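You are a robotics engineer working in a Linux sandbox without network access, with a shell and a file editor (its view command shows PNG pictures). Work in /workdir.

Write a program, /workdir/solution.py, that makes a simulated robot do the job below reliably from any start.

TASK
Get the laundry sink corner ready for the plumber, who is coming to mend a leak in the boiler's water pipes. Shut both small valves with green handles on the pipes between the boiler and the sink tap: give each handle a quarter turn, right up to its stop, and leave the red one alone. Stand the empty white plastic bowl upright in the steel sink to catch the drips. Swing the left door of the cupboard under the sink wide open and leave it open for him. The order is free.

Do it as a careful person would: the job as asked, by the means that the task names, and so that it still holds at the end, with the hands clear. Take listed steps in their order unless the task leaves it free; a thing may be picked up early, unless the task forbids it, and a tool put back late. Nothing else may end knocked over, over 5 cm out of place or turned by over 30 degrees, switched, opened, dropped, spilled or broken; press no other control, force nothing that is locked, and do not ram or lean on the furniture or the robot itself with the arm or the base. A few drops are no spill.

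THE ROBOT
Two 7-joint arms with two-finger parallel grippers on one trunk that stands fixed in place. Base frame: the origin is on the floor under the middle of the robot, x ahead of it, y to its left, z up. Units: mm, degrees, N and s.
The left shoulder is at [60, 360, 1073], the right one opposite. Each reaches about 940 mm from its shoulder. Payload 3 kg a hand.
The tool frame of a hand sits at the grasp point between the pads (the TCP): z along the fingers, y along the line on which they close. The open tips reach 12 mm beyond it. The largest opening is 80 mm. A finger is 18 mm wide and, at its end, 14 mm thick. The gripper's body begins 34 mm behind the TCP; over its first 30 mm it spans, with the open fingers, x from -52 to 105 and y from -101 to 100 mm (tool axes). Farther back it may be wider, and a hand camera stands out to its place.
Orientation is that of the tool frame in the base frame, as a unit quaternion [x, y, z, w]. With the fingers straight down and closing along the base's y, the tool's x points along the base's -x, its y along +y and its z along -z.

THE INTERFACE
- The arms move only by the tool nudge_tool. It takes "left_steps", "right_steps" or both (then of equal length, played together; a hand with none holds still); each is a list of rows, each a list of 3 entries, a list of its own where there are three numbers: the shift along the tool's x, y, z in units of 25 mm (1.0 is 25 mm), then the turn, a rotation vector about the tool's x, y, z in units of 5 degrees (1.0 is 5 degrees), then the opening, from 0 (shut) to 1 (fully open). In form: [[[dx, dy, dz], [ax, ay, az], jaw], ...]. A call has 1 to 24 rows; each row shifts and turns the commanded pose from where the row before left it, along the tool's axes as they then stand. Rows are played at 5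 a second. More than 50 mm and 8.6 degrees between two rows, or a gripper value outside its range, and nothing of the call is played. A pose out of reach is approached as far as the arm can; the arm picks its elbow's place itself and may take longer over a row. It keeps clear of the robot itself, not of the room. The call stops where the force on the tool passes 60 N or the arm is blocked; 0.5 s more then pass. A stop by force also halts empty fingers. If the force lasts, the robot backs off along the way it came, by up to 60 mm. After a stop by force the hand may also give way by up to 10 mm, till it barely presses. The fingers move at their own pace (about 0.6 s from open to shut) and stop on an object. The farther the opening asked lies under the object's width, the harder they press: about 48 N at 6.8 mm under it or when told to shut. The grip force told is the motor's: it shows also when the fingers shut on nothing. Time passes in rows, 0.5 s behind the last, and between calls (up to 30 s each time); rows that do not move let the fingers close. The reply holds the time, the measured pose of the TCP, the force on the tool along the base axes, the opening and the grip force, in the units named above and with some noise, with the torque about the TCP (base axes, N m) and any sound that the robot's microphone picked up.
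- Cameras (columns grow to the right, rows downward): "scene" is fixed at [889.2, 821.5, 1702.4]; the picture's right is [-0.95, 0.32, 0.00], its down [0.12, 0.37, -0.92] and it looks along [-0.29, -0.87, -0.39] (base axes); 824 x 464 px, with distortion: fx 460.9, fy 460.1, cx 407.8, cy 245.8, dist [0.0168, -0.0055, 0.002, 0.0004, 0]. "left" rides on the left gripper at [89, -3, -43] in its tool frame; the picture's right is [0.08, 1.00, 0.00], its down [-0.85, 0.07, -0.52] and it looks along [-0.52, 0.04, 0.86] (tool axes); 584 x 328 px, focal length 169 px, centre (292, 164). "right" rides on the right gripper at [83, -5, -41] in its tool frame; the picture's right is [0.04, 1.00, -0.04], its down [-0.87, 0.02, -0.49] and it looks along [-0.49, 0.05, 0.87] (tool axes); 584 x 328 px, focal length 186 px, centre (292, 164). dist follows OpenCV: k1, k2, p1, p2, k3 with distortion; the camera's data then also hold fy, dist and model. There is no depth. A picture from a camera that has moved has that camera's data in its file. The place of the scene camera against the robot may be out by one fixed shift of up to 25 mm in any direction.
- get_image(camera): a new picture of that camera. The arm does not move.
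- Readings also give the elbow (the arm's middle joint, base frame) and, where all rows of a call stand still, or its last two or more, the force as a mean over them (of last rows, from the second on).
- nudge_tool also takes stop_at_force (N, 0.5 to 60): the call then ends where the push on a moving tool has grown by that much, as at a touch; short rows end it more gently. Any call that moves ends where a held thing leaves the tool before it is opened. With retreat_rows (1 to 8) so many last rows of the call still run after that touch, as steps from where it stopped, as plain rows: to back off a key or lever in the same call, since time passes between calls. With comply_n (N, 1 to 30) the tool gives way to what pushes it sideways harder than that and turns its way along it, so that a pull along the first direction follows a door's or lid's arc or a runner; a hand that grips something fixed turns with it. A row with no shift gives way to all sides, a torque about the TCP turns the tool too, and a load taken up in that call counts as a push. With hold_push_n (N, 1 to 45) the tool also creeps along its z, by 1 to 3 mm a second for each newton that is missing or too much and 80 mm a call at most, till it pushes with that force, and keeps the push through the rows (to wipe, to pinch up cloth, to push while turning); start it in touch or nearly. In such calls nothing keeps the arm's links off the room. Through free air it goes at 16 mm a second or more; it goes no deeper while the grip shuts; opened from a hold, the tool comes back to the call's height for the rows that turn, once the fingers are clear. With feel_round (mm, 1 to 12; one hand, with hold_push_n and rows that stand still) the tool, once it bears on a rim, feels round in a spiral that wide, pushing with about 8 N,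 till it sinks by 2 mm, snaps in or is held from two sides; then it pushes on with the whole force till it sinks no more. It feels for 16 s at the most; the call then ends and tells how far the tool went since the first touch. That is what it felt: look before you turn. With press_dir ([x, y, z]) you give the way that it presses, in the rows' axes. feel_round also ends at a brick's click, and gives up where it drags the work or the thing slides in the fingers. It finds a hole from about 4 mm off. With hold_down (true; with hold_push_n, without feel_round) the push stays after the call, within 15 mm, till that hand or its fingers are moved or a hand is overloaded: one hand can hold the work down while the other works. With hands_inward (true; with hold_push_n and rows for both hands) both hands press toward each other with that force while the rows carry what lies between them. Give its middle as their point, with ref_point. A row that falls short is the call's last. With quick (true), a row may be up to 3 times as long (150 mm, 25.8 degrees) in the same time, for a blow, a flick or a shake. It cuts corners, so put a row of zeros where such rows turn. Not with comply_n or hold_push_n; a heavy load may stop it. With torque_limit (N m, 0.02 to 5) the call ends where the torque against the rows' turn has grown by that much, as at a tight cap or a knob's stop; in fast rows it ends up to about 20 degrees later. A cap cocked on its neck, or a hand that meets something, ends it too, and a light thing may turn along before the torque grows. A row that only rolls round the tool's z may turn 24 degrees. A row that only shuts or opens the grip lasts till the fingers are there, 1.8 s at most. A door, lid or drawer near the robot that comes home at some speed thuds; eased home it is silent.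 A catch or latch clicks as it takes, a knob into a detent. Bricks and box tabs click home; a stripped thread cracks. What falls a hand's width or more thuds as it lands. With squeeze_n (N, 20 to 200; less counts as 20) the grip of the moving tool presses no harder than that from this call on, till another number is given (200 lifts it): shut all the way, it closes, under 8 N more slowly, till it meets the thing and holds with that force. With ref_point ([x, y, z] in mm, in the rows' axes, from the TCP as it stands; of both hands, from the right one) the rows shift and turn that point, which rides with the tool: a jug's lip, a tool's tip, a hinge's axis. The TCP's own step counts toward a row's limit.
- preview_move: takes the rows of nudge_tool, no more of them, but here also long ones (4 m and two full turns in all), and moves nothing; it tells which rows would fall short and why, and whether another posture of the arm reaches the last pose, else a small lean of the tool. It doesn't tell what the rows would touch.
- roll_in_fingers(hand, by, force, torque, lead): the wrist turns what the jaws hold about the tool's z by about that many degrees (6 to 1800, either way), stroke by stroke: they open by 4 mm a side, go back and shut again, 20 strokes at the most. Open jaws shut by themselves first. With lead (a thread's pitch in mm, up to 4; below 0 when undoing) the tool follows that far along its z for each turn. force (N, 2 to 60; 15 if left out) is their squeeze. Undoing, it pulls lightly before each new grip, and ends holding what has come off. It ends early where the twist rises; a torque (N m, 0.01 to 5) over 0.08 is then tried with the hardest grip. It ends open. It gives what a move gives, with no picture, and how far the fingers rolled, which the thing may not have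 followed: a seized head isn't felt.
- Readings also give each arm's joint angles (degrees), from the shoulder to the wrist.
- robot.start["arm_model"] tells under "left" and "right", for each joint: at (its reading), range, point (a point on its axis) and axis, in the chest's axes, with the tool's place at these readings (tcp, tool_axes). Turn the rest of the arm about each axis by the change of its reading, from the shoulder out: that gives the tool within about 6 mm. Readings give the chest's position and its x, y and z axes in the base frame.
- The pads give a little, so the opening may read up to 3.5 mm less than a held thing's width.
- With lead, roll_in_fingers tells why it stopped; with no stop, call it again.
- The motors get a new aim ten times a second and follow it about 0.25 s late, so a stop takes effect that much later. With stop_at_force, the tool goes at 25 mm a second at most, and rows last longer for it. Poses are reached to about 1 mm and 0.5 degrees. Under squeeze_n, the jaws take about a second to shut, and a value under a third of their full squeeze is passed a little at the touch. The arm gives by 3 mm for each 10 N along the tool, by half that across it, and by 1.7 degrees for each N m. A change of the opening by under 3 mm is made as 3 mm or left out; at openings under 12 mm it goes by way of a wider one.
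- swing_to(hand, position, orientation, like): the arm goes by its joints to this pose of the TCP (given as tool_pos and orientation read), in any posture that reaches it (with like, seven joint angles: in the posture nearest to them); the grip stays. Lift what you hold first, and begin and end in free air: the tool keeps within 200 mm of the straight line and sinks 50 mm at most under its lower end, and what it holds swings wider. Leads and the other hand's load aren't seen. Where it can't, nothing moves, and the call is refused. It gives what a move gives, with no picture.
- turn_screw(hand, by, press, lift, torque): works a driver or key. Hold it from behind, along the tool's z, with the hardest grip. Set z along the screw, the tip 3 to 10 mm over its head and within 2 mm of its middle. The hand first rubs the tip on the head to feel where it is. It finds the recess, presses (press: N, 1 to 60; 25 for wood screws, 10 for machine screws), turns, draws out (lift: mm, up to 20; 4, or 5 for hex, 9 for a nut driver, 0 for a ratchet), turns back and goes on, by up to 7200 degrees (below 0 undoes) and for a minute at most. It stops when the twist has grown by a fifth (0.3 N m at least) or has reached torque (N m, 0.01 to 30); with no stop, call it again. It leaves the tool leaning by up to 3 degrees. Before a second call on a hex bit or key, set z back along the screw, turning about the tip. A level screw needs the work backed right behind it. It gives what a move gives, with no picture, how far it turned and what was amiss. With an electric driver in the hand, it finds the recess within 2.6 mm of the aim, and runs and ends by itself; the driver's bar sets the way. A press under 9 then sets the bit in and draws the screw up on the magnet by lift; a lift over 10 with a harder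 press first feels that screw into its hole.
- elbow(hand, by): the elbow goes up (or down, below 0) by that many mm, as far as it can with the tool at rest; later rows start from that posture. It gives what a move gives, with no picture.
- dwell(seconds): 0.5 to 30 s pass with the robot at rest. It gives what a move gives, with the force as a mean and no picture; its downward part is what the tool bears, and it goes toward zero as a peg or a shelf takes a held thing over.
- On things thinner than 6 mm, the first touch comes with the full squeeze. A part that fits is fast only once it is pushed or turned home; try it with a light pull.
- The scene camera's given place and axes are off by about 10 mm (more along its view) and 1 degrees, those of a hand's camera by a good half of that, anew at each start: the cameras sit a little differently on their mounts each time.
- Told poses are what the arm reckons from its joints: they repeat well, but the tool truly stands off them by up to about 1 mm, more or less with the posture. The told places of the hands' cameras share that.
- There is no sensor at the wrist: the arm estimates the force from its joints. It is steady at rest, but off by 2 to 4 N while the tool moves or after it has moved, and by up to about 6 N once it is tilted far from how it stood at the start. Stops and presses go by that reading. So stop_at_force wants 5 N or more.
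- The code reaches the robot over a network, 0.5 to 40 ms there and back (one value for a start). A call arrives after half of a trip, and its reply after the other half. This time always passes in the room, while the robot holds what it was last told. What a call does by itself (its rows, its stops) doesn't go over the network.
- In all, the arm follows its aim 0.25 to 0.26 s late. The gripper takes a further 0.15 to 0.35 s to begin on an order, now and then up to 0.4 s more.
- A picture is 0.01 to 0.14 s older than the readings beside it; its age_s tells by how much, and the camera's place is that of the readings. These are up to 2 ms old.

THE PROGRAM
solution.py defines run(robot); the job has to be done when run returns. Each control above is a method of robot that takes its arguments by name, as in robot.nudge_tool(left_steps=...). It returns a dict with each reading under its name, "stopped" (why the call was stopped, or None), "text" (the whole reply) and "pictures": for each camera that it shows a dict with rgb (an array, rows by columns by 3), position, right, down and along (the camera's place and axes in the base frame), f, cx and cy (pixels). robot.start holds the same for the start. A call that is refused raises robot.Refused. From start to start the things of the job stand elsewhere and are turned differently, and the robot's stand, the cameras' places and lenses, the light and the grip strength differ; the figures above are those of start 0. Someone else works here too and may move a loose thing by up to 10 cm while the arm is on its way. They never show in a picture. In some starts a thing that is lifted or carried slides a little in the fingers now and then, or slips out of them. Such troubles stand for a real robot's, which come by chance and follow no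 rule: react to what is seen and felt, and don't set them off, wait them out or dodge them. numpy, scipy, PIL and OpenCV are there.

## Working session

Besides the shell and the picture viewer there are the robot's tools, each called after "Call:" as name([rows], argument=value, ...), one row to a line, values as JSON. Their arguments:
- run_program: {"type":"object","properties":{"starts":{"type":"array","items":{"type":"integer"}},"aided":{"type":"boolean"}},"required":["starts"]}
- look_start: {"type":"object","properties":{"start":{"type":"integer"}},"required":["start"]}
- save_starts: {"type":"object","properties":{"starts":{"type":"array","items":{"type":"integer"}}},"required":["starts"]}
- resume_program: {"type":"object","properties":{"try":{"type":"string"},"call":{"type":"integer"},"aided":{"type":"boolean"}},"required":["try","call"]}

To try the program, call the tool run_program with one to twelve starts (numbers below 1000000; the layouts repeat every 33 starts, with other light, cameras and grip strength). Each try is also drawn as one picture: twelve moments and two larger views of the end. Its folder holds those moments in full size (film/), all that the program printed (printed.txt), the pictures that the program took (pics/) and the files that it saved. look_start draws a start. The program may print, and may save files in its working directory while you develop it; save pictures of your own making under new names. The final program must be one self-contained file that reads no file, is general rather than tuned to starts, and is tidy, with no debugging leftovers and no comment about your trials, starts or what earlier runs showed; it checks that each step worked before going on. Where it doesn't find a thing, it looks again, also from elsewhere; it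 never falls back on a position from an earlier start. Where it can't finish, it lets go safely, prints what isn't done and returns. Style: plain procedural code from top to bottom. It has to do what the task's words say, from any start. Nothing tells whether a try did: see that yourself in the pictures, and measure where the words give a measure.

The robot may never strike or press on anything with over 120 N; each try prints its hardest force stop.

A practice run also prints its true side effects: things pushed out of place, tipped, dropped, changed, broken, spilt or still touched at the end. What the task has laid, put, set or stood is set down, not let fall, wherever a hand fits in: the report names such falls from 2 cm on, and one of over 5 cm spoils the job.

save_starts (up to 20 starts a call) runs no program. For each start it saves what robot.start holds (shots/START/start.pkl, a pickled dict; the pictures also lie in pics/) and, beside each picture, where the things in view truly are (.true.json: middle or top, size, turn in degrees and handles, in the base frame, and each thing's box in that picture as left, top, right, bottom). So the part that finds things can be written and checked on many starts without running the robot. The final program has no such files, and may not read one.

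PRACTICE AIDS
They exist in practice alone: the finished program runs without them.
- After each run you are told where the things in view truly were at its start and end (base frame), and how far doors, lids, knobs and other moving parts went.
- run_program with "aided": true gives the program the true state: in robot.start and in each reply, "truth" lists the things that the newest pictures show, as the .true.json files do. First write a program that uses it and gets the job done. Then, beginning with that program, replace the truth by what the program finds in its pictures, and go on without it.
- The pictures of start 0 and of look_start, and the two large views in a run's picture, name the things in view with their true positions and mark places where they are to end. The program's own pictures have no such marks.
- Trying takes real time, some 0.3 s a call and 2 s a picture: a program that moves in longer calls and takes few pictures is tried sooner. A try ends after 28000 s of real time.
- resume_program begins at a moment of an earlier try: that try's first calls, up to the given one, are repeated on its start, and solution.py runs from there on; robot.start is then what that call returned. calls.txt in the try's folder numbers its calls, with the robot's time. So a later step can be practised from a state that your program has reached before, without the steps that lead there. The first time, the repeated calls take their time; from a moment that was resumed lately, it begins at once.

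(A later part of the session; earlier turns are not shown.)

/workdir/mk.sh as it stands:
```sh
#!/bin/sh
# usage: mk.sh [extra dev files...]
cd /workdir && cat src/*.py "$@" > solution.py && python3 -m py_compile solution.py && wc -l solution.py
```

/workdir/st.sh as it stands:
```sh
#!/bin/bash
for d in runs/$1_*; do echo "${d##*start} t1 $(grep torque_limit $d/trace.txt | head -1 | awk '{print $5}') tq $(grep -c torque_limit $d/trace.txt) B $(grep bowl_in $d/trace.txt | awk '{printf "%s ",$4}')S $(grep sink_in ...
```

Call:
run_program(starts=[33001,33002,33005,33007,33009,33010,33011,33013,33014,33015,33016,33020])

```text
start 33001: the program ran to its end; ended at 164 s after 106 calls; force stops 0; side effects: none; picture: runs/030_start33001/film.png
truly, at the start (base frame, mm): green filling valve middle [614.0, -682.0, 1352.0], turned to 90.0 degrees (shut 0.0, open 90.0); boiler cold inlet valve middle [563.0, -723.0, 1387.0], turned to 90.0 degrees (shut 0.0, open 90.0); white plastic bowl middle [766.0, 80.0, 932.0], turned -38.0 degrees; sink top [510.0, -526.0, 735.0], turned 141.0 degrees; left laundry sink door middle [408.0, -261.0, 482.0], turned to 0.0 degrees (shut 0.0, open 105.0)
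truly, at the end (base frame, mm): green filling valve middle [614.0, -682.0, 1352.0], turned to -0.0 degrees (shut 0.0, open 90.0); boiler cold inlet valve middle [563.0, -723.0, 1387.0], turned to -0.0 degrees (shut 0.0, open 90.0); white plastic bowl middle [507.0, -512.0, 772.0], turned -34.0 degrees; sink top [510.0, -526.0, 735.0], turned 141.0 degrees; left laundry sink door middle [390.0, -12.0, 482.0], turned to 99.6 degrees (shut 0.0, open 105.0); boiler cord middle [374.0, -830.0, 1306.0]
truly, parts that move: green filling valve turns from 0 (shut) to 90 (open) degrees: 90 at the start, -0 to 90 on the way, -0 at the end; boiler cold inlet valve turns from 0 (shut) to 90 (open) degrees: 90 at the start, -0 to 90 on the way, -0 at the end; left laundry sink door turns from 0 (shut) to 105 (open) degrees: 0 at the start, 0 to 99.6 on the way, 99.6 at the end; heating flow valve turns from 0 (shut) to 90 (open) degrees: 90 at the start, 90 to 90 on the way, 90 at the end; swan neck spout turns from -40 (shut) to 40 (open) degrees: 0 at the start, 0 to 0 on the way, 0 at the end; wall soap dispenser lid turns from 0 (shut) to 70 (open) degrees: -0 at the start, -0 to -0 on the way, -0 at the end; hot tap turns from 0 (shut) to 80 (open) degrees: 0 at the start, 0 to 0 on the way, 0 at the end; soap dispenser button slides from 0 (shut) to 10 (open) mm: -0 at the start, -0 to -0 on the way, -0 at the end

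start 33002: the program ran to its end; ended at 218 s after 134 calls; force stops 0; side effects: none; picture: runs/030_start33002/film.png
truly, at the start (base frame, mm): green filling valve middle [642.0, -682.0, 1425.0], turned to 90.0 degrees (shut 0.0, open 90.0); boiler cold inlet valve middle [587.0, -722.0, 1462.0], turned to 90.0 degrees (shut 0.0, open 90.0); white plastic bowl middle [951.0, 142.0, 985.0], turned 24.0 degrees; sink top [544.0, -512.0, 778.0], turned 137.0 degrees; left laundry sink door middle [455.0, -227.0, 512.0], turned to 0.0 degrees (shut 0.0, open 105.0)
truly, at the end (base frame, mm): green filling valve middle [642.0, -682.0, 1425.0], turned to -0.0 degrees (shut 0.0, open 90.0); boiler cold inlet valve middle [587.0, -722.0, 1462.0], turned to -0.0 degrees (shut 0.0, open 90.0); white plastic bowl middle [542.0, -522.0, 818.0], turned 7.0 degrees; sink top [544.0, -512.0, 778.0], turned 137.0 degrees; left laundry sink door middle [454.0, 36.0, 512.0], turned to 99.8 degrees (shut 0.0, open 105.0); boiler cord middle [381.0, -821.0, 1377.0]
truly, parts that move: green filling valve turns from 0 (shut) to 90 (open) degrees: 90 at the start, -0 to 90 on the way, -0 at the end; boiler cold inlet valve turns from 0 (shut) to 90 (open) degrees: 90 at the start, -0 to 90 on the way, -0 at the end; left laundry sink door turns from 0 (shut) to 105 (open) degrees: 0 at the start, 0 to 99.8 on the way, 99.8 at the end; heating flow valve turns from 0 (shut) to 90 (open) degrees: 90 at the start, 90 to 90 on the way, 90 at the end; swan neck spout turns from -40 (shut) to 40 (open) degrees: 0 at the start, 0 to 0 on the way, 0 at the end; wall soap dispenser lid turns from 0 (shut) to 70 (open) degrees: -0 at the start, -0 to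 -0 on the way, -0 at the end; hot tap turns from 0 (shut) to 80 (open) degrees: 0 at the start, 0 to 0 on the way, 0 at the end; soap dispenser button slides from 0 (shut) to 11 (open) mm: -0 at the start, -0 to -0 on the way, -0 at the end

start 33005: the program ran to its end; ended at 168 s after 102 calls; force stops 0; side effects: none; picture: runs/030_start33005/film.png
truly, at the start (base frame, mm): green filling valve middle [907.0, -194.0, 1363.0], turned to 90.0 degrees (shut 0.0, open 90.0); boiler cold inlet valve middle [889.0, -256.0, 1399.0], turned to 90.0 degrees (shut 0.0, open 90.0); white plastic bowl middle [618.0, 450.0, 942.0], turned -116.0 degrees; sink top [731.0, -125.0, 744.0], turned 176.0 degrees; left laundry sink door middle [494.0, 34.0, 489.0], turned to 0.0 degrees (shut 0.0, open 105.0)
truly, at the end (base frame, mm): green filling valve middle [907.0, -194.0, 1363.0], turned to -0.0 degrees (shut 0.0, open 90.0); white plastic bowl middle [728.0, -127.0, 782.0], turned -113.0 degrees; sink top [731.0, -125.0, 744.0], turned 176.0 degrees; left laundry sink door middle [336.0, 229.0, 489.0], turned to 99.8 degrees (shut 0.0, open 105.0); laundry light switch middle [127.0, -602.0, 1269.0], turned to 10.0 degrees (shut 0.0, open 10.0); pantry light switch middle [127.0, -602.0, 1188.0], turned to 10.0 degrees (shut 0.0, open 10.0)
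truly, parts that move: green filling valve turns from 0 (shut) to 90 (open) degrees: 90 at the start, -0 to 90 on the way, -0 at the end; boiler cold inlet valve turns from 0 (shut) to 90 (open) degrees: 90 at the start, -0 to 90 on the way, -0 at the end; left laundry sink door turns from 0 (shut) to 105 (open) degrees: 0 at the start, 0 to 99.8 on the way, 99.8 at the end; heating flow valve turns from 0 (shut) to 90 (open) degrees: 90 at the start, 90 to 90 on the way, 90 at the end; swan neck spout turns from -40 (shut) to 40 (open) degrees: 0 at the start, 0 to 0 on the way, 0 at the end; wall soap dispenser lid turns from 0 (shut) to 70 (open) degrees: -0 at the start, -0 to -0 on the way, -0 at the end; hot tap turns from 0 (shut) to 80 (open) degrees: 0 at the start, 0 to 0 on the way, 0 at the end; soap dispenser button slides from 0 (shut) to 10 (open) mm: -0 at the start, -0 to -0 on the way, -0 at the end
83 swing !!POSTURE

start 33007: the program ran to its end; ended at 165 s after 103 calls; force stops 0; side effects: none; picture: runs/030_start33007/film.png
truly, at the start (base frame, mm): green filling valve middle [638.0, -722.0, 1413.0], turned to 90.0 degrees (shut 0.0, open 90.0); boiler cold inlet valve middle [585.0, -764.0, 1450.0], turned to 90.0 degrees (shut 0.0, open 90.0); white plastic bowl middle [756.0, 8.0, 975.0], turned -48.0 degrees; sink top [531.0, -559.0, 771.0], turned 140.0 degrees; left laundry sink door middle [427.0, -282.0, 508.0], turned to 0.0 degrees (shut 0.0, open 105.0)
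truly, at the end (base frame, mm): green filling valve middle [638.0, -722.0, 1413.0], turned to -0.0 degrees (shut 0.0, open 90.0); boiler cold inlet valve middle [585.0, -764.0, 1450.0], turned to -0.0 degrees (shut 0.0, open 90.0); white plastic bowl middle [535.0, -553.0, 809.0], turned -49.0 degrees; sink top [531.0, -559.0, 771.0], turned 140.0 degrees; left laundry sink door middle [413.0, -21.0, 508.0], turned to 100.3 degrees (shut 0.0, open 105.0)
truly, parts that move: green filling valve turns from 0 (shut) to 90 (open) degrees: 90 at the start, -0 to 90 on the way, -0 at the end; boiler cold inlet valve turns from 0 (shut) to 90 (open) degrees: 90 at the start, -0 to 90 on the way, -0 at the end; left laundry sink door turns from 0 (shut) to 105 (open) degrees: 0 at the start, 0 to 100.3 on the way, 100.3 at the end; heating flow valve turns from 0 (shut) to 90 (open) degrees: 90 at the start, 90 to 90 on the way, 90 at the end; swan neck spout turns from -40 (shut) to 40 (open) degrees: 0 at the start, 0 to 0 on the way, 0 at the end; wall soap dispenser lid turns from 0 (shut) to 70 (open) degrees: -0 at the start, -0 to -0 on the way, -0 at the end; hot tap turns from 0 (shut) to 80 (open) degrees: 0 at the start, 0 to 0 on the way, 0 at the end; soap dispenser button slides from 0 (shut) to 11 (open) mm: -0 at the start, -0 to -0 on the way, -0 at the end

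start 33009: the program ran to its end; ended at 170 s after 104 calls; force stops 0; side effects: none; picture: runs/030_start33009/film.png
truly, at the start (base frame, mm): green filling valve middle [931.0, -253.0, 1382.0], turned to 90.0 degrees (shut 0.0, open 90.0); boiler cold inlet valve middle [911.0, -316.0, 1419.0], turned to 90.0 degrees (shut 0.0, open 90.0); white plastic bowl middle [700.0, 392.0, 954.0], turned 92.0 degrees; sink top [754.0, -180.0, 752.0], turned 175.0 degrees; left laundry sink door middle [516.0, -13.0, 493.0], turned to 0.0 degrees (shut 0.0, open 105.0)
truly, at the end (base frame, mm): green filling valve middle [931.0, -253.0, 1382.0], turned to -0.0 degrees (shut 0.0, open 90.0); boiler cold inlet valve middle [911.0, -316.0, 1419.0], turned to -0.0 degrees (shut 0.0, open 90.0); white plastic bowl middle [744.0, -176.0, 791.0], turned 92.0 degrees; sink top [754.0, -180.0, 752.0], turned 175.0 degrees; left laundry sink door middle [359.0, 189.0, 493.0], turned to 99.9 degrees (shut 0.0, open 105.0); laundry light switch middle [129.0, -653.0, 1287.0], turned to 10.0 degrees (shut 0.0, open 10.0); pantry light switch middle [129.0, -653.0, 1204.0], turned to 10.0 degrees (shut 0.0, open 10.0)
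truly, parts that move: green filling valve turns from 0 (shut) to 90 (open) degrees: 90 at the start, -0 to 90 on the way, -0 at the end; boiler cold inlet valve turns from 0 (shut) to 90 (open) degrees: 90 at the start, -0 to 90 on the way, -0 at the end; left laundry sink door turns from 0 (shut) to 105 (open) degrees: 0 at the start, 0 to 99.9 on the way, 99.9 at the end; heating flow valve turns from 0 (shut) to 90 (open) degrees: 90 at the start, 90 to 90 on the way, 90 at the end; swan neck spout turns from -40 (shut) to 40 (open) degrees: 0 at the start, 0 to 0 on the way, 0 at the end; wall soap dispenser lid turns from 0 (shut) to 70 (open) degrees: -0 at the start, -0 to -0 on the way, -0 at the end; hot tap turns from 0 (shut) to 80 (open) degrees: 0 at the start, 0 to 0 on the way, 0 at the end; soap dispenser button slides from 0 (shut) to 10 (open) mm: -0 at the start, -0 to -0 on the way, -0 at the end
85 swing !!POSTURE

start 33010: the program ran to its end; ended at 179 s after 121 calls; force stops 0; side effects: none; picture: runs/030_start33010/film.png
truly, at the start (base frame, mm): green filling valve middle [936.0, -402.0, 1269.0], turned to 90.0 degrees (shut 0.0, open 90.0); boiler cold inlet valve middle [930.0, -462.0, 1302.0], turned to 90.0 degrees (shut 0.0, open 90.0); white plastic bowl middle [593.0, 16.0, 875.0], turned 152.0 degrees; sink top [763.0, -369.0, 690.0], turned -174.0 degrees; left laundry sink door middle [518.0, -263.0, 453.0], turned to 0.0 degrees (shut 0.0, open 105.0)
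truly, at the end (base frame, mm): green filling valve middle [936.0, -402.0, 1269.0], turned to -0.0 degrees (shut 0.0, open 90.0); boiler cold inlet valve middle [930.0, -462.0, 1302.0], turned to -0.0 degrees (shut 0.0, open 90.0); white plastic bowl middle [763.0, -380.0, 725.0], turned 150.0 degrees; sink top [763.0, -369.0, 690.0], turned -174.0 degrees; left laundry sink door middle [339.0, -112.0, 453.0], turned to 99.6 degrees (shut 0.0, open 105.0)
truly, parts that move: green filling valve turns from 0 (shut) to 90 (open) degrees: 90 at the start, -0 to 90 on the way, -0 at the end; boiler cold inlet valve turns from 0 (shut) to 90 (open) degrees: 90 at the start, 0 to 90 on the way, -0 at the end; left laundry sink door turns from 0 (shut) to 105 (open) degrees: 0 at the start, 0 to 99.6 on the way, 99.6 at the end; heating flow valve turns from 0 (shut) to 90 (open) degrees: 90 at the start, 90 to 90 on the way, 90 at the end; swan neck spout turns from -40 (shut) to 40 (open) degrees: 0 at the start, 0 to 0 on the way, 0 at the end; wall soap dispenser lid turns from 0 (shut) to 70 (open) degrees: -0 at the start, -0 to -0 on the way, -0 at the end; hot tap turns from 0 (shut) to 80 (open) degrees: 0 at the start, 0 to 0 on the way, 0 at the end; soap dispenser button slides from 0 (shut) to 10 (open) mm: -0 at the start, -0 to -0 on the way, -0 at the end

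start 33011: the program ran to its end; ended at 204 s after 134 calls; force stops 0; side effects: none; picture: runs/030_start33011/film.png
truly, at the start (base frame, mm): green filling valve middle [903.0, -595.0, 1254.0], turned to 90.0 degrees (shut 0.0, open 90.0); boiler cold inlet valve middle [887.0, -653.0, 1287.0], turned to 90.0 degrees (shut 0.0, open 90.0); white plastic bowl middle [577.0, -81.0, 864.0], turned 4.0 degrees; sink top [740.0, -534.0, 681.0], turned 177.0 degrees; left laundry sink door middle [519.0, -389.0, 446.0], turned to 0.0 degrees (shut 0.0, open 105.0)
truly, at the end (base frame, mm): green filling valve middle [903.0, -595.0, 1254.0], turned to -0.0 degrees (shut 0.0, open 90.0); boiler cold inlet valve middle [887.0, -653.0, 1287.0], turned to -0.0 degrees (shut 0.0, open 90.0); white plastic bowl middle [751.0, -530.0, 715.0], turned 4.0 degrees; sink top [740.0, -534.0, 681.0], turned 177.0 degrees; left laundry sink door middle [371.0, -208.0, 446.0], turned to 100.6 degrees (shut 0.0, open 105.0)
truly, parts that move: green filling valve turns from 0 (shut) to 90 (open) degrees: 90 at the start, -0 to 90 on the way, -0 at the end; boiler cold inlet valve turns from 0 (shut) to 90 (open) degrees: 90 at the start, -0 to 90 on the way, -0 at the end; left laundry sink door turns from 0 (shut) to 105 (open) degrees: 0 at the start, 0 to 100.6 on the way, 100.6 at the end; heating flow valve turns from 0 (shut) to 90 (open) degrees: 90 at the start, 90 to 90 on the way, 90 at the end; swan neck spout turns from -40 (shut) to 40 (open) degrees: 0 at the start, 0 to 0 on the way, 0 at the end; wall soap dispenser lid turns from 0 (shut) to 70 (open) degrees: -0 at the start, -0 to -0 on the way, -0 at the end; hot tap turns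 from 0 (shut) to 80 (open) degrees: 0 at the start, 0 to 0 on the way, 0 at the end; soap dispenser button slides from 0 (shut) to 10 (open) mm: -0 at the start, -0 to -0 on the way, -0 at the end

start 33013: the program ran to its end; ended at 173 s after 105 calls; force stops 0; side effects: none; picture: runs/030_start33013/film.png
truly, at the start (base frame, mm): green filling valve middle [930.0, -246.0, 1385.0], turned to 90.0 degrees (shut 0.0, open 90.0); boiler cold inlet valve middle [910.0, -309.0, 1421.0], turned to 90.0 degrees (shut 0.0, open 90.0); white plastic bowl middle [678.0, 344.0, 958.0], turned -56.0 degrees; sink top [754.0, -172.0, 758.0], turned 174.0 degrees; left laundry sink door middle [518.0, -5.0, 501.0], turned to 0.0 degrees (shut 0.0, open 105.0)
truly, at the end (base frame, mm): green filling valve middle [930.0, -246.0, 1385.0], turned to -0.0 degrees (shut 0.0, open 90.0); boiler cold inlet valve middle [910.0, -309.0, 1421.0], turned to -0.0 degrees (shut 0.0, open 90.0); white plastic bowl middle [742.0, -170.0, 796.0], turned -62.0 degrees; sink top [754.0, -172.0, 758.0], turned 174.0 degrees; left laundry sink door middle [364.0, 200.0, 501.0], turned to 101.4 degrees (shut 0.0, open 105.0); laundry light switch middle [131.0, -640.0, 1290.0], turned to 10.0 degrees (shut 0.0, open 10.0); pantry light switch middle [131.0, -640.0, 1207.0], turned to 10.0 degrees (shut 0.0, open 10.0)
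truly, parts that move: green filling valve turns from 0 (shut) to 90 (open) degrees: 90 at the start, -0 to 90 on the way, -0 at the end; boiler cold inlet valve turns from 0 (shut) to 90 (open) degrees: 90 at the start, -0 to 90 on the way, -0 at the end; left laundry sink door turns from 0 (shut) to 105 (open) degrees: 0 at the start, 0 to 101.4 on the way, 101.4 at the end; heating flow valve turns from 0 (shut) to 90 (open) degrees: 90 at the start, 90 to 90 on the way, 90 at the end; swan neck spout turns from -40 (shut) to 40 (open) degrees: 0 at the start, 0 to 0 on the way, 0 at the end; wall soap dispenser lid turns from 0 (shut) to 70 (open) degrees: -0 at the start, -0 to -0 on the way, -0 at the end; hot tap turns from 0 (shut) to 80 (open) degrees: 0 at the start, 0 to 0 on the way, 0 at the end; soap dispenser button slides from 0 (shut) to 10 (open) mm: -0 at the start, -0 to -0 on the way, -0 at the end
38 swing !!POSTURE  
43 swing !!POSTURE

start 33014: the program ran to its end; ended at 174 s after 108 calls; force stops 0; side effects: none; picture: runs/030_start33014/film.png
truly, at the start (base frame, mm): green filling valve middle [625.0, -700.0, 1373.0], turned to 90.0 degrees (shut 0.0, open 90.0); boiler cold inlet valve middle [572.0, -740.0, 1409.0], turned to 90.0 degrees (shut 0.0, open 90.0); white plastic bowl middle [811.0, 74.0, 946.0], turned -123.0 degrees; sink top [525.0, -538.0, 745.0], turned 139.0 degrees; left laundry sink door middle [430.0, -264.0, 486.0], turned to 0.0 degrees (shut 0.0, open 105.0)
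truly, at the end (base frame, mm): green filling valve middle [625.0, -700.0, 1373.0], turned to -0.0 degrees (shut 0.0, open 90.0); boiler cold inlet valve middle [572.0, -740.0, 1409.0], turned to -0.0 degrees (shut 0.0, open 90.0); white plastic bowl middle [529.0, -539.0, 783.0], turned -126.0 degrees; sink top [525.0, -538.0, 745.0], turned 139.0 degrees; left laundry sink door middle [425.0, -6.0, 486.0], turned to 101.3 degrees (shut 0.0, open 105.0); boiler cord middle [375.0, -842.0, 1327.0]
truly, parts that move: green filling valve turns from 0 (shut) to 90 (open) degrees: 90 at the start, -0 to 90 on the way, -0 at the end; boiler cold inlet valve turns from 0 (shut) to 90 (open) degrees: 90 at the start, -0 to 90 on the way, -0 at the end; left laundry sink door turns from 0 (shut) to 105 (open) degrees: 0 at the start, 0 to 101.3 on the way, 101.3 at the end; heating flow valve turns from 0 (shut) to 90 (open) degrees: 90 at the start, 90 to 90 on the way, 90 at the end; swan neck spout turns from -40 (shut) to 40 (open) degrees: 0 at the start, 0 to 0 on the way, 0 at the end; wall soap dispenser lid turns from 0 (shut) to 70 (open) degrees: -0 at the start, -0 to -0 on the way, -0 at the end; hot tap turns from 0 (shut) to 80 (open) degrees: 0 at the start, 0 to 0 on the way, 0 at the end; soap dispenser button slides from 0 (shut) to 10 (open) mm: -0 at the start, -0 to -0 on the way, -0 at the end

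start 33015: the program ran to its end; ended at 239 s after 156 calls; force stops 0; side effects: none; picture: runs/030_start33015/film.png
truly, at the start (base frame, mm): green filling valve middle [918.0, -534.0, 1224.0], turned to 90.0 degrees (shut 0.0, open 90.0); boiler cold inlet valve middle [910.0, -592.0, 1257.0], turned to 90.0 degrees (shut 0.0, open 90.0); white plastic bowl middle [609.0, 12.0, 844.0], turned -5.0 degrees; sink top [752.0, -496.0, 665.0], turned -176.0 degrees; left laundry sink door middle [520.0, -385.0, 436.0], turned to 0.0 degrees (shut 0.0, open 105.0)
truly, at the end (base frame, mm): green filling valve middle [918.0, -534.0, 1224.0], turned to -0.0 degrees (shut 0.0, open 90.0); boiler cold inlet valve middle [910.0, -592.0, 1257.0], turned to -0.0 degrees (shut 0.0, open 90.0); white plastic bowl middle [745.0, -499.0, 699.0], turned 22.0 degrees; sink top [752.0, -496.0, 665.0], turned -176.0 degrees; left laundry sink door middle [353.0, -230.0, 436.0], turned to 100.2 degrees (shut 0.0, open 105.0)
truly, parts that move: green filling valve turns from 0 (shut) to 90 (open) degrees: 90 at the start, -0 to 90 on the way, -0 at the end; boiler cold inlet valve turns from 0 (shut) to 90 (open) degrees: 90 at the start, -0 to 90 on the way, -0 at the end; left laundry sink door turns from 0 (shut) to 105 (open) degrees: 0 at the start, 0 to 100.2 on the way, 100.2 at the end; heating flow valve turns from 0 (shut) to 90 (open) degrees: 90 at the start, 90 to 90 on the way, 90 at the end; swan neck spout turns from -40 (shut) to 40 (open) degrees: 0 at the start, 0 to 0 on the way, 0 at the end; wall soap dispenser lid turns from 0 (shut) to 70 (open) degrees: -0 at the start, -0 to -0 on the way, -0 at the end; hot tap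 turns from 0 (shut) to 80 (open) degrees: 0 at the start, 0 to 0 on the way, 0 at the end; soap dispenser button slides from 0 (shut) to 9 (open) mm: -0 at the start, -0 to -0 on the way, -0 at the end
99 swing !!POSTURE

start 33016: the program ran to its end; ended at 163 s after 100 calls; force stops 0; side effects: none; picture: runs/030_start33016/film.png
truly, at the start (base frame, mm): green filling valve middle [584.0, -746.0, 1413.0], turned to 90.0 degrees (shut 0.0, open 90.0); boiler cold inlet valve middle [525.0, -780.0, 1450.0], turned to 90.0 degrees (shut 0.0, open 90.0); white plastic bowl middle [813.0, -121.0, 974.0], turned 94.0 degrees; sink top [504.0, -568.0, 769.0], turned 131.0 degrees; left laundry sink door middle [445.0, -276.0, 504.0], turned to 0.0 degrees (shut 0.0, open 105.0)
truly, at the end (base frame, mm): green filling valve middle [584.0, -746.0, 1413.0], turned to -0.0 degrees (shut 0.0, open 90.0); boiler cold inlet valve middle [525.0, -780.0, 1450.0], turned to -0.0 degrees (shut 0.0, open 90.0); white plastic bowl middle [512.0, -566.0, 808.0], turned 93.0 degrees; sink top [504.0, -568.0, 769.0], turned 131.0 degrees; left laundry sink door middle [471.0, -16.0, 504.0], turned to 99.8 degrees (shut 0.0, open 105.0); boiler cord middle [311.0, -856.0, 1365.0]
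truly, parts that move: green filling valve turns from 0 (shut) to 90 (open) degrees: 90 at the start, -0 to 90 on the way, -0 at the end; boiler cold inlet valve turns from 0 (shut) to 90 (open) degrees: 90 at the start, 0 to 90 on the way, -0 at the end; left laundry sink door turns from 0 (shut) to 105 (open) degrees: 0 at the start, 0 to 99.8 on the way, 99.8 at the end; heating flow valve turns from 0 (shut) to 90 (open) degrees: 90 at the start, 90 to 90 on the way, 90 at the end; swan neck spout turns from -40 (shut) to 40 (open) degrees: 0 at the start, 0 to 0 on the way, 0 at the end; wall soap dispenser lid turns from 0 (shut) to 70 (open) degrees: -0 at the start, -0 to -0 on the way, -0 at the end; hot tap turns from 0 (shut) to 80 (open) degrees: 0 at the start, 0 to 0 on the way, 0 at the end; soap dispenser button slides from 0 (shut) to 11 (open) mm: -0 at the start, -0 to -0 on the way, -0 at the end

start 33020: the program ran to its end; ended at 220 s after 146 calls; force stops 0; side effects: none; picture: runs/030_start33020/film.png
truly, at the start (base frame, mm): green filling valve middle [910.0, -537.0, 1260.0], turned to 90.0 degrees (shut 0.0, open 90.0); boiler cold inlet valve middle [902.0, -596.0, 1293.0], turned to 90.0 degrees (shut 0.0, open 90.0); white plastic bowl middle [581.0, 101.0, 872.0], turned -140.0 degrees; sink top [742.0, -498.0, 691.0], turned -176.0 degrees; left laundry sink door middle [505.0, -384.0, 457.0], turned to 0.0 degrees (shut 0.0, open 105.0)
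truly, at the end (base frame, mm): green filling valve middle [910.0, -537.0, 1260.0], turned to -0.0 degrees (shut 0.0, open 90.0); boiler cold inlet valve middle [902.0, -596.0, 1293.0], turned to -0.0 degrees (shut 0.0, open 90.0); white plastic bowl middle [741.0, -487.0, 724.0], turned -145.0 degrees; sink top [742.0, -498.0, 691.0], turned -176.0 degrees; left laundry sink door middle [335.0, -226.0, 457.0], turned to 100.4 degrees (shut 0.0, open 105.0)
truly, parts that move: green filling valve turns from 0 (shut) to 90 (open) degrees: 90 at the start, -0 to 90 on the way, -0 at the end; boiler cold inlet valve turns from 0 (shut) to 90 (open) degrees: 90 at the start, 0 to 90 on the way, -0 at the end; left laundry sink door turns from 0 (shut) to 105 (open) degrees: 0 at the start, 0 to 100.4 on the way, 100.4 at the end; heating flow valve turns from 0 (shut) to 90 (open) degrees: 90 at the start, 90 to 90 on the way, 90 at the end; swan neck spout turns from -40 (shut) to 40 (open) degrees: 0 at the start, 0 to 0 on the way, 0 at the end; wall soap dispenser lid turns from 0 (shut) to 70 (open) degrees: -0 at the start, -0 to -0 on the way, -0 at the end; hot tap turns from 0 (shut) to 80 (open) degrees: 0 at the start, 0 to 0 on the way, 0 at the end; soap dispenser button slides from 0 (shut) to 9 (open) mm: -0 at the start, -0 to -0 on the way, -0 at the end
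112 swin !!POSTURE
```

```bash
cd /workdir; ./st.sh 030; grep -h POSTURE runs/030_*/trace.txt | cut -c1-130; ./mk.sh && awk 'length>120' solution.py | wc -l; grep -n "open(\|truth\|_log\|TODO\|debug" solution.py; python3 -m pyflakes solution.py 2>&1 | head; cp solution.py final_candidate2.py
```

```text
33001 t1 11.2 tq 2 B .81 .82 .77 .71 S .77 H .51 .52 ref 0 D -/21/.14 98.2/100/.70 
33002 t1 12.4 tq 2 B .43 .75 .80 .67 .80 .81 .60 .78 S .72 H .74 .72 ref 0 D -/21/.17 100.5/100/.71 
33005 t1 12.2 tq 2 B .85 .84 .75 .68 S .73 H .87 .85 ref 0 D -/21/.05 96.8/100/.73 
33007 t1 11.0 tq 2 B .75 .84 .72 .74 S .69 H .80 .80 ref 0 D -/21/.15 99.8/100/.69 
33009 t1 11.2 tq 2 B .80 .77 .63 .63 S .70 H .79 .79 ref 0 D -/21/.08 97.8/100/.73 
33010 t1 11.1 tq 2 B .81 .79 .75 .65 S .70 H .65 .67 ref 0 D -/21/.15 99.2/100/.60 
33011 t1 12.2 tq 2 B .49 .77 .70 .73 S .70 H .67 .68 ref 0 D -/21/.14 41.2/38/.62 98.8/100/.76 
33013 t1 10.8 tq 2 B .80 .84 .70 .75 S .73 H .79 .85 ref 0 D -/21/.05 98.8/100/.76 
33014 t1 11.5 tq 2 B .71 .81 .76 .72 S .74 H .83 .82 ref 0 D -/21/.09 99.8/100/.72 
33015 t1 14.7 tq 2 B .77 .75 .62 .65 S .67 H .59 .59 ref 0 D -/21/.11 41.8/38/.69 57.8/55/.74 103.2/100/.70 
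33016 t1 11.5 tq 2 B .57 .82 .75 .77 S .80 H .80 .79 ref 0 D -/21/.27 99.5/100/.75 
33020 t1 14.3 tq 2 B .62 .77 .69 .64 S .68 H .63 .65 ref 0 D -/21/.15 41.8/38/.67 55.5/55/.78 100.0/100/.60 
83 swing left t 125.8 q [ 36 -50 -19 110 -16 116 -33] F [-1  1  0] Tz -0.02 gap 36.3 dq 24 !!POSTURE  
85 swing left t 127.8 q [ 33 -48 -18 110 -15 116 -36] F [ 1 -1 -1] Tz -0.06 gap 36.4 dq 25 !!POSTURE  
38 swing left t 45.0 q [ 55 -44 -43 107 -24  99 -33] F [0 0 0] Tz -0.08 gap 80.0 dq 21 !!POSTURE  
43 swing left t 51.1 q [ 60 -42 -45 107 -23  99 -29] F [0 0 0] Tz 0.03 gap 80.0 dq 25 !!POSTURE  
99 swing right t 146.0 q [-53 -48  18 111  14 115 -77] F [ 1 -1 -1] Tz 0.10 gap 36.3 dq 35 !!POSTURE  
112 swing right t 163.8 q [ -81  -54   33  118   31  110 -106] F [1 3 1] Tz -0.05 gap 0.0 dq 19 !!POSTURE  
998 solution.py
0
python3.13: No module named pyflakes
```

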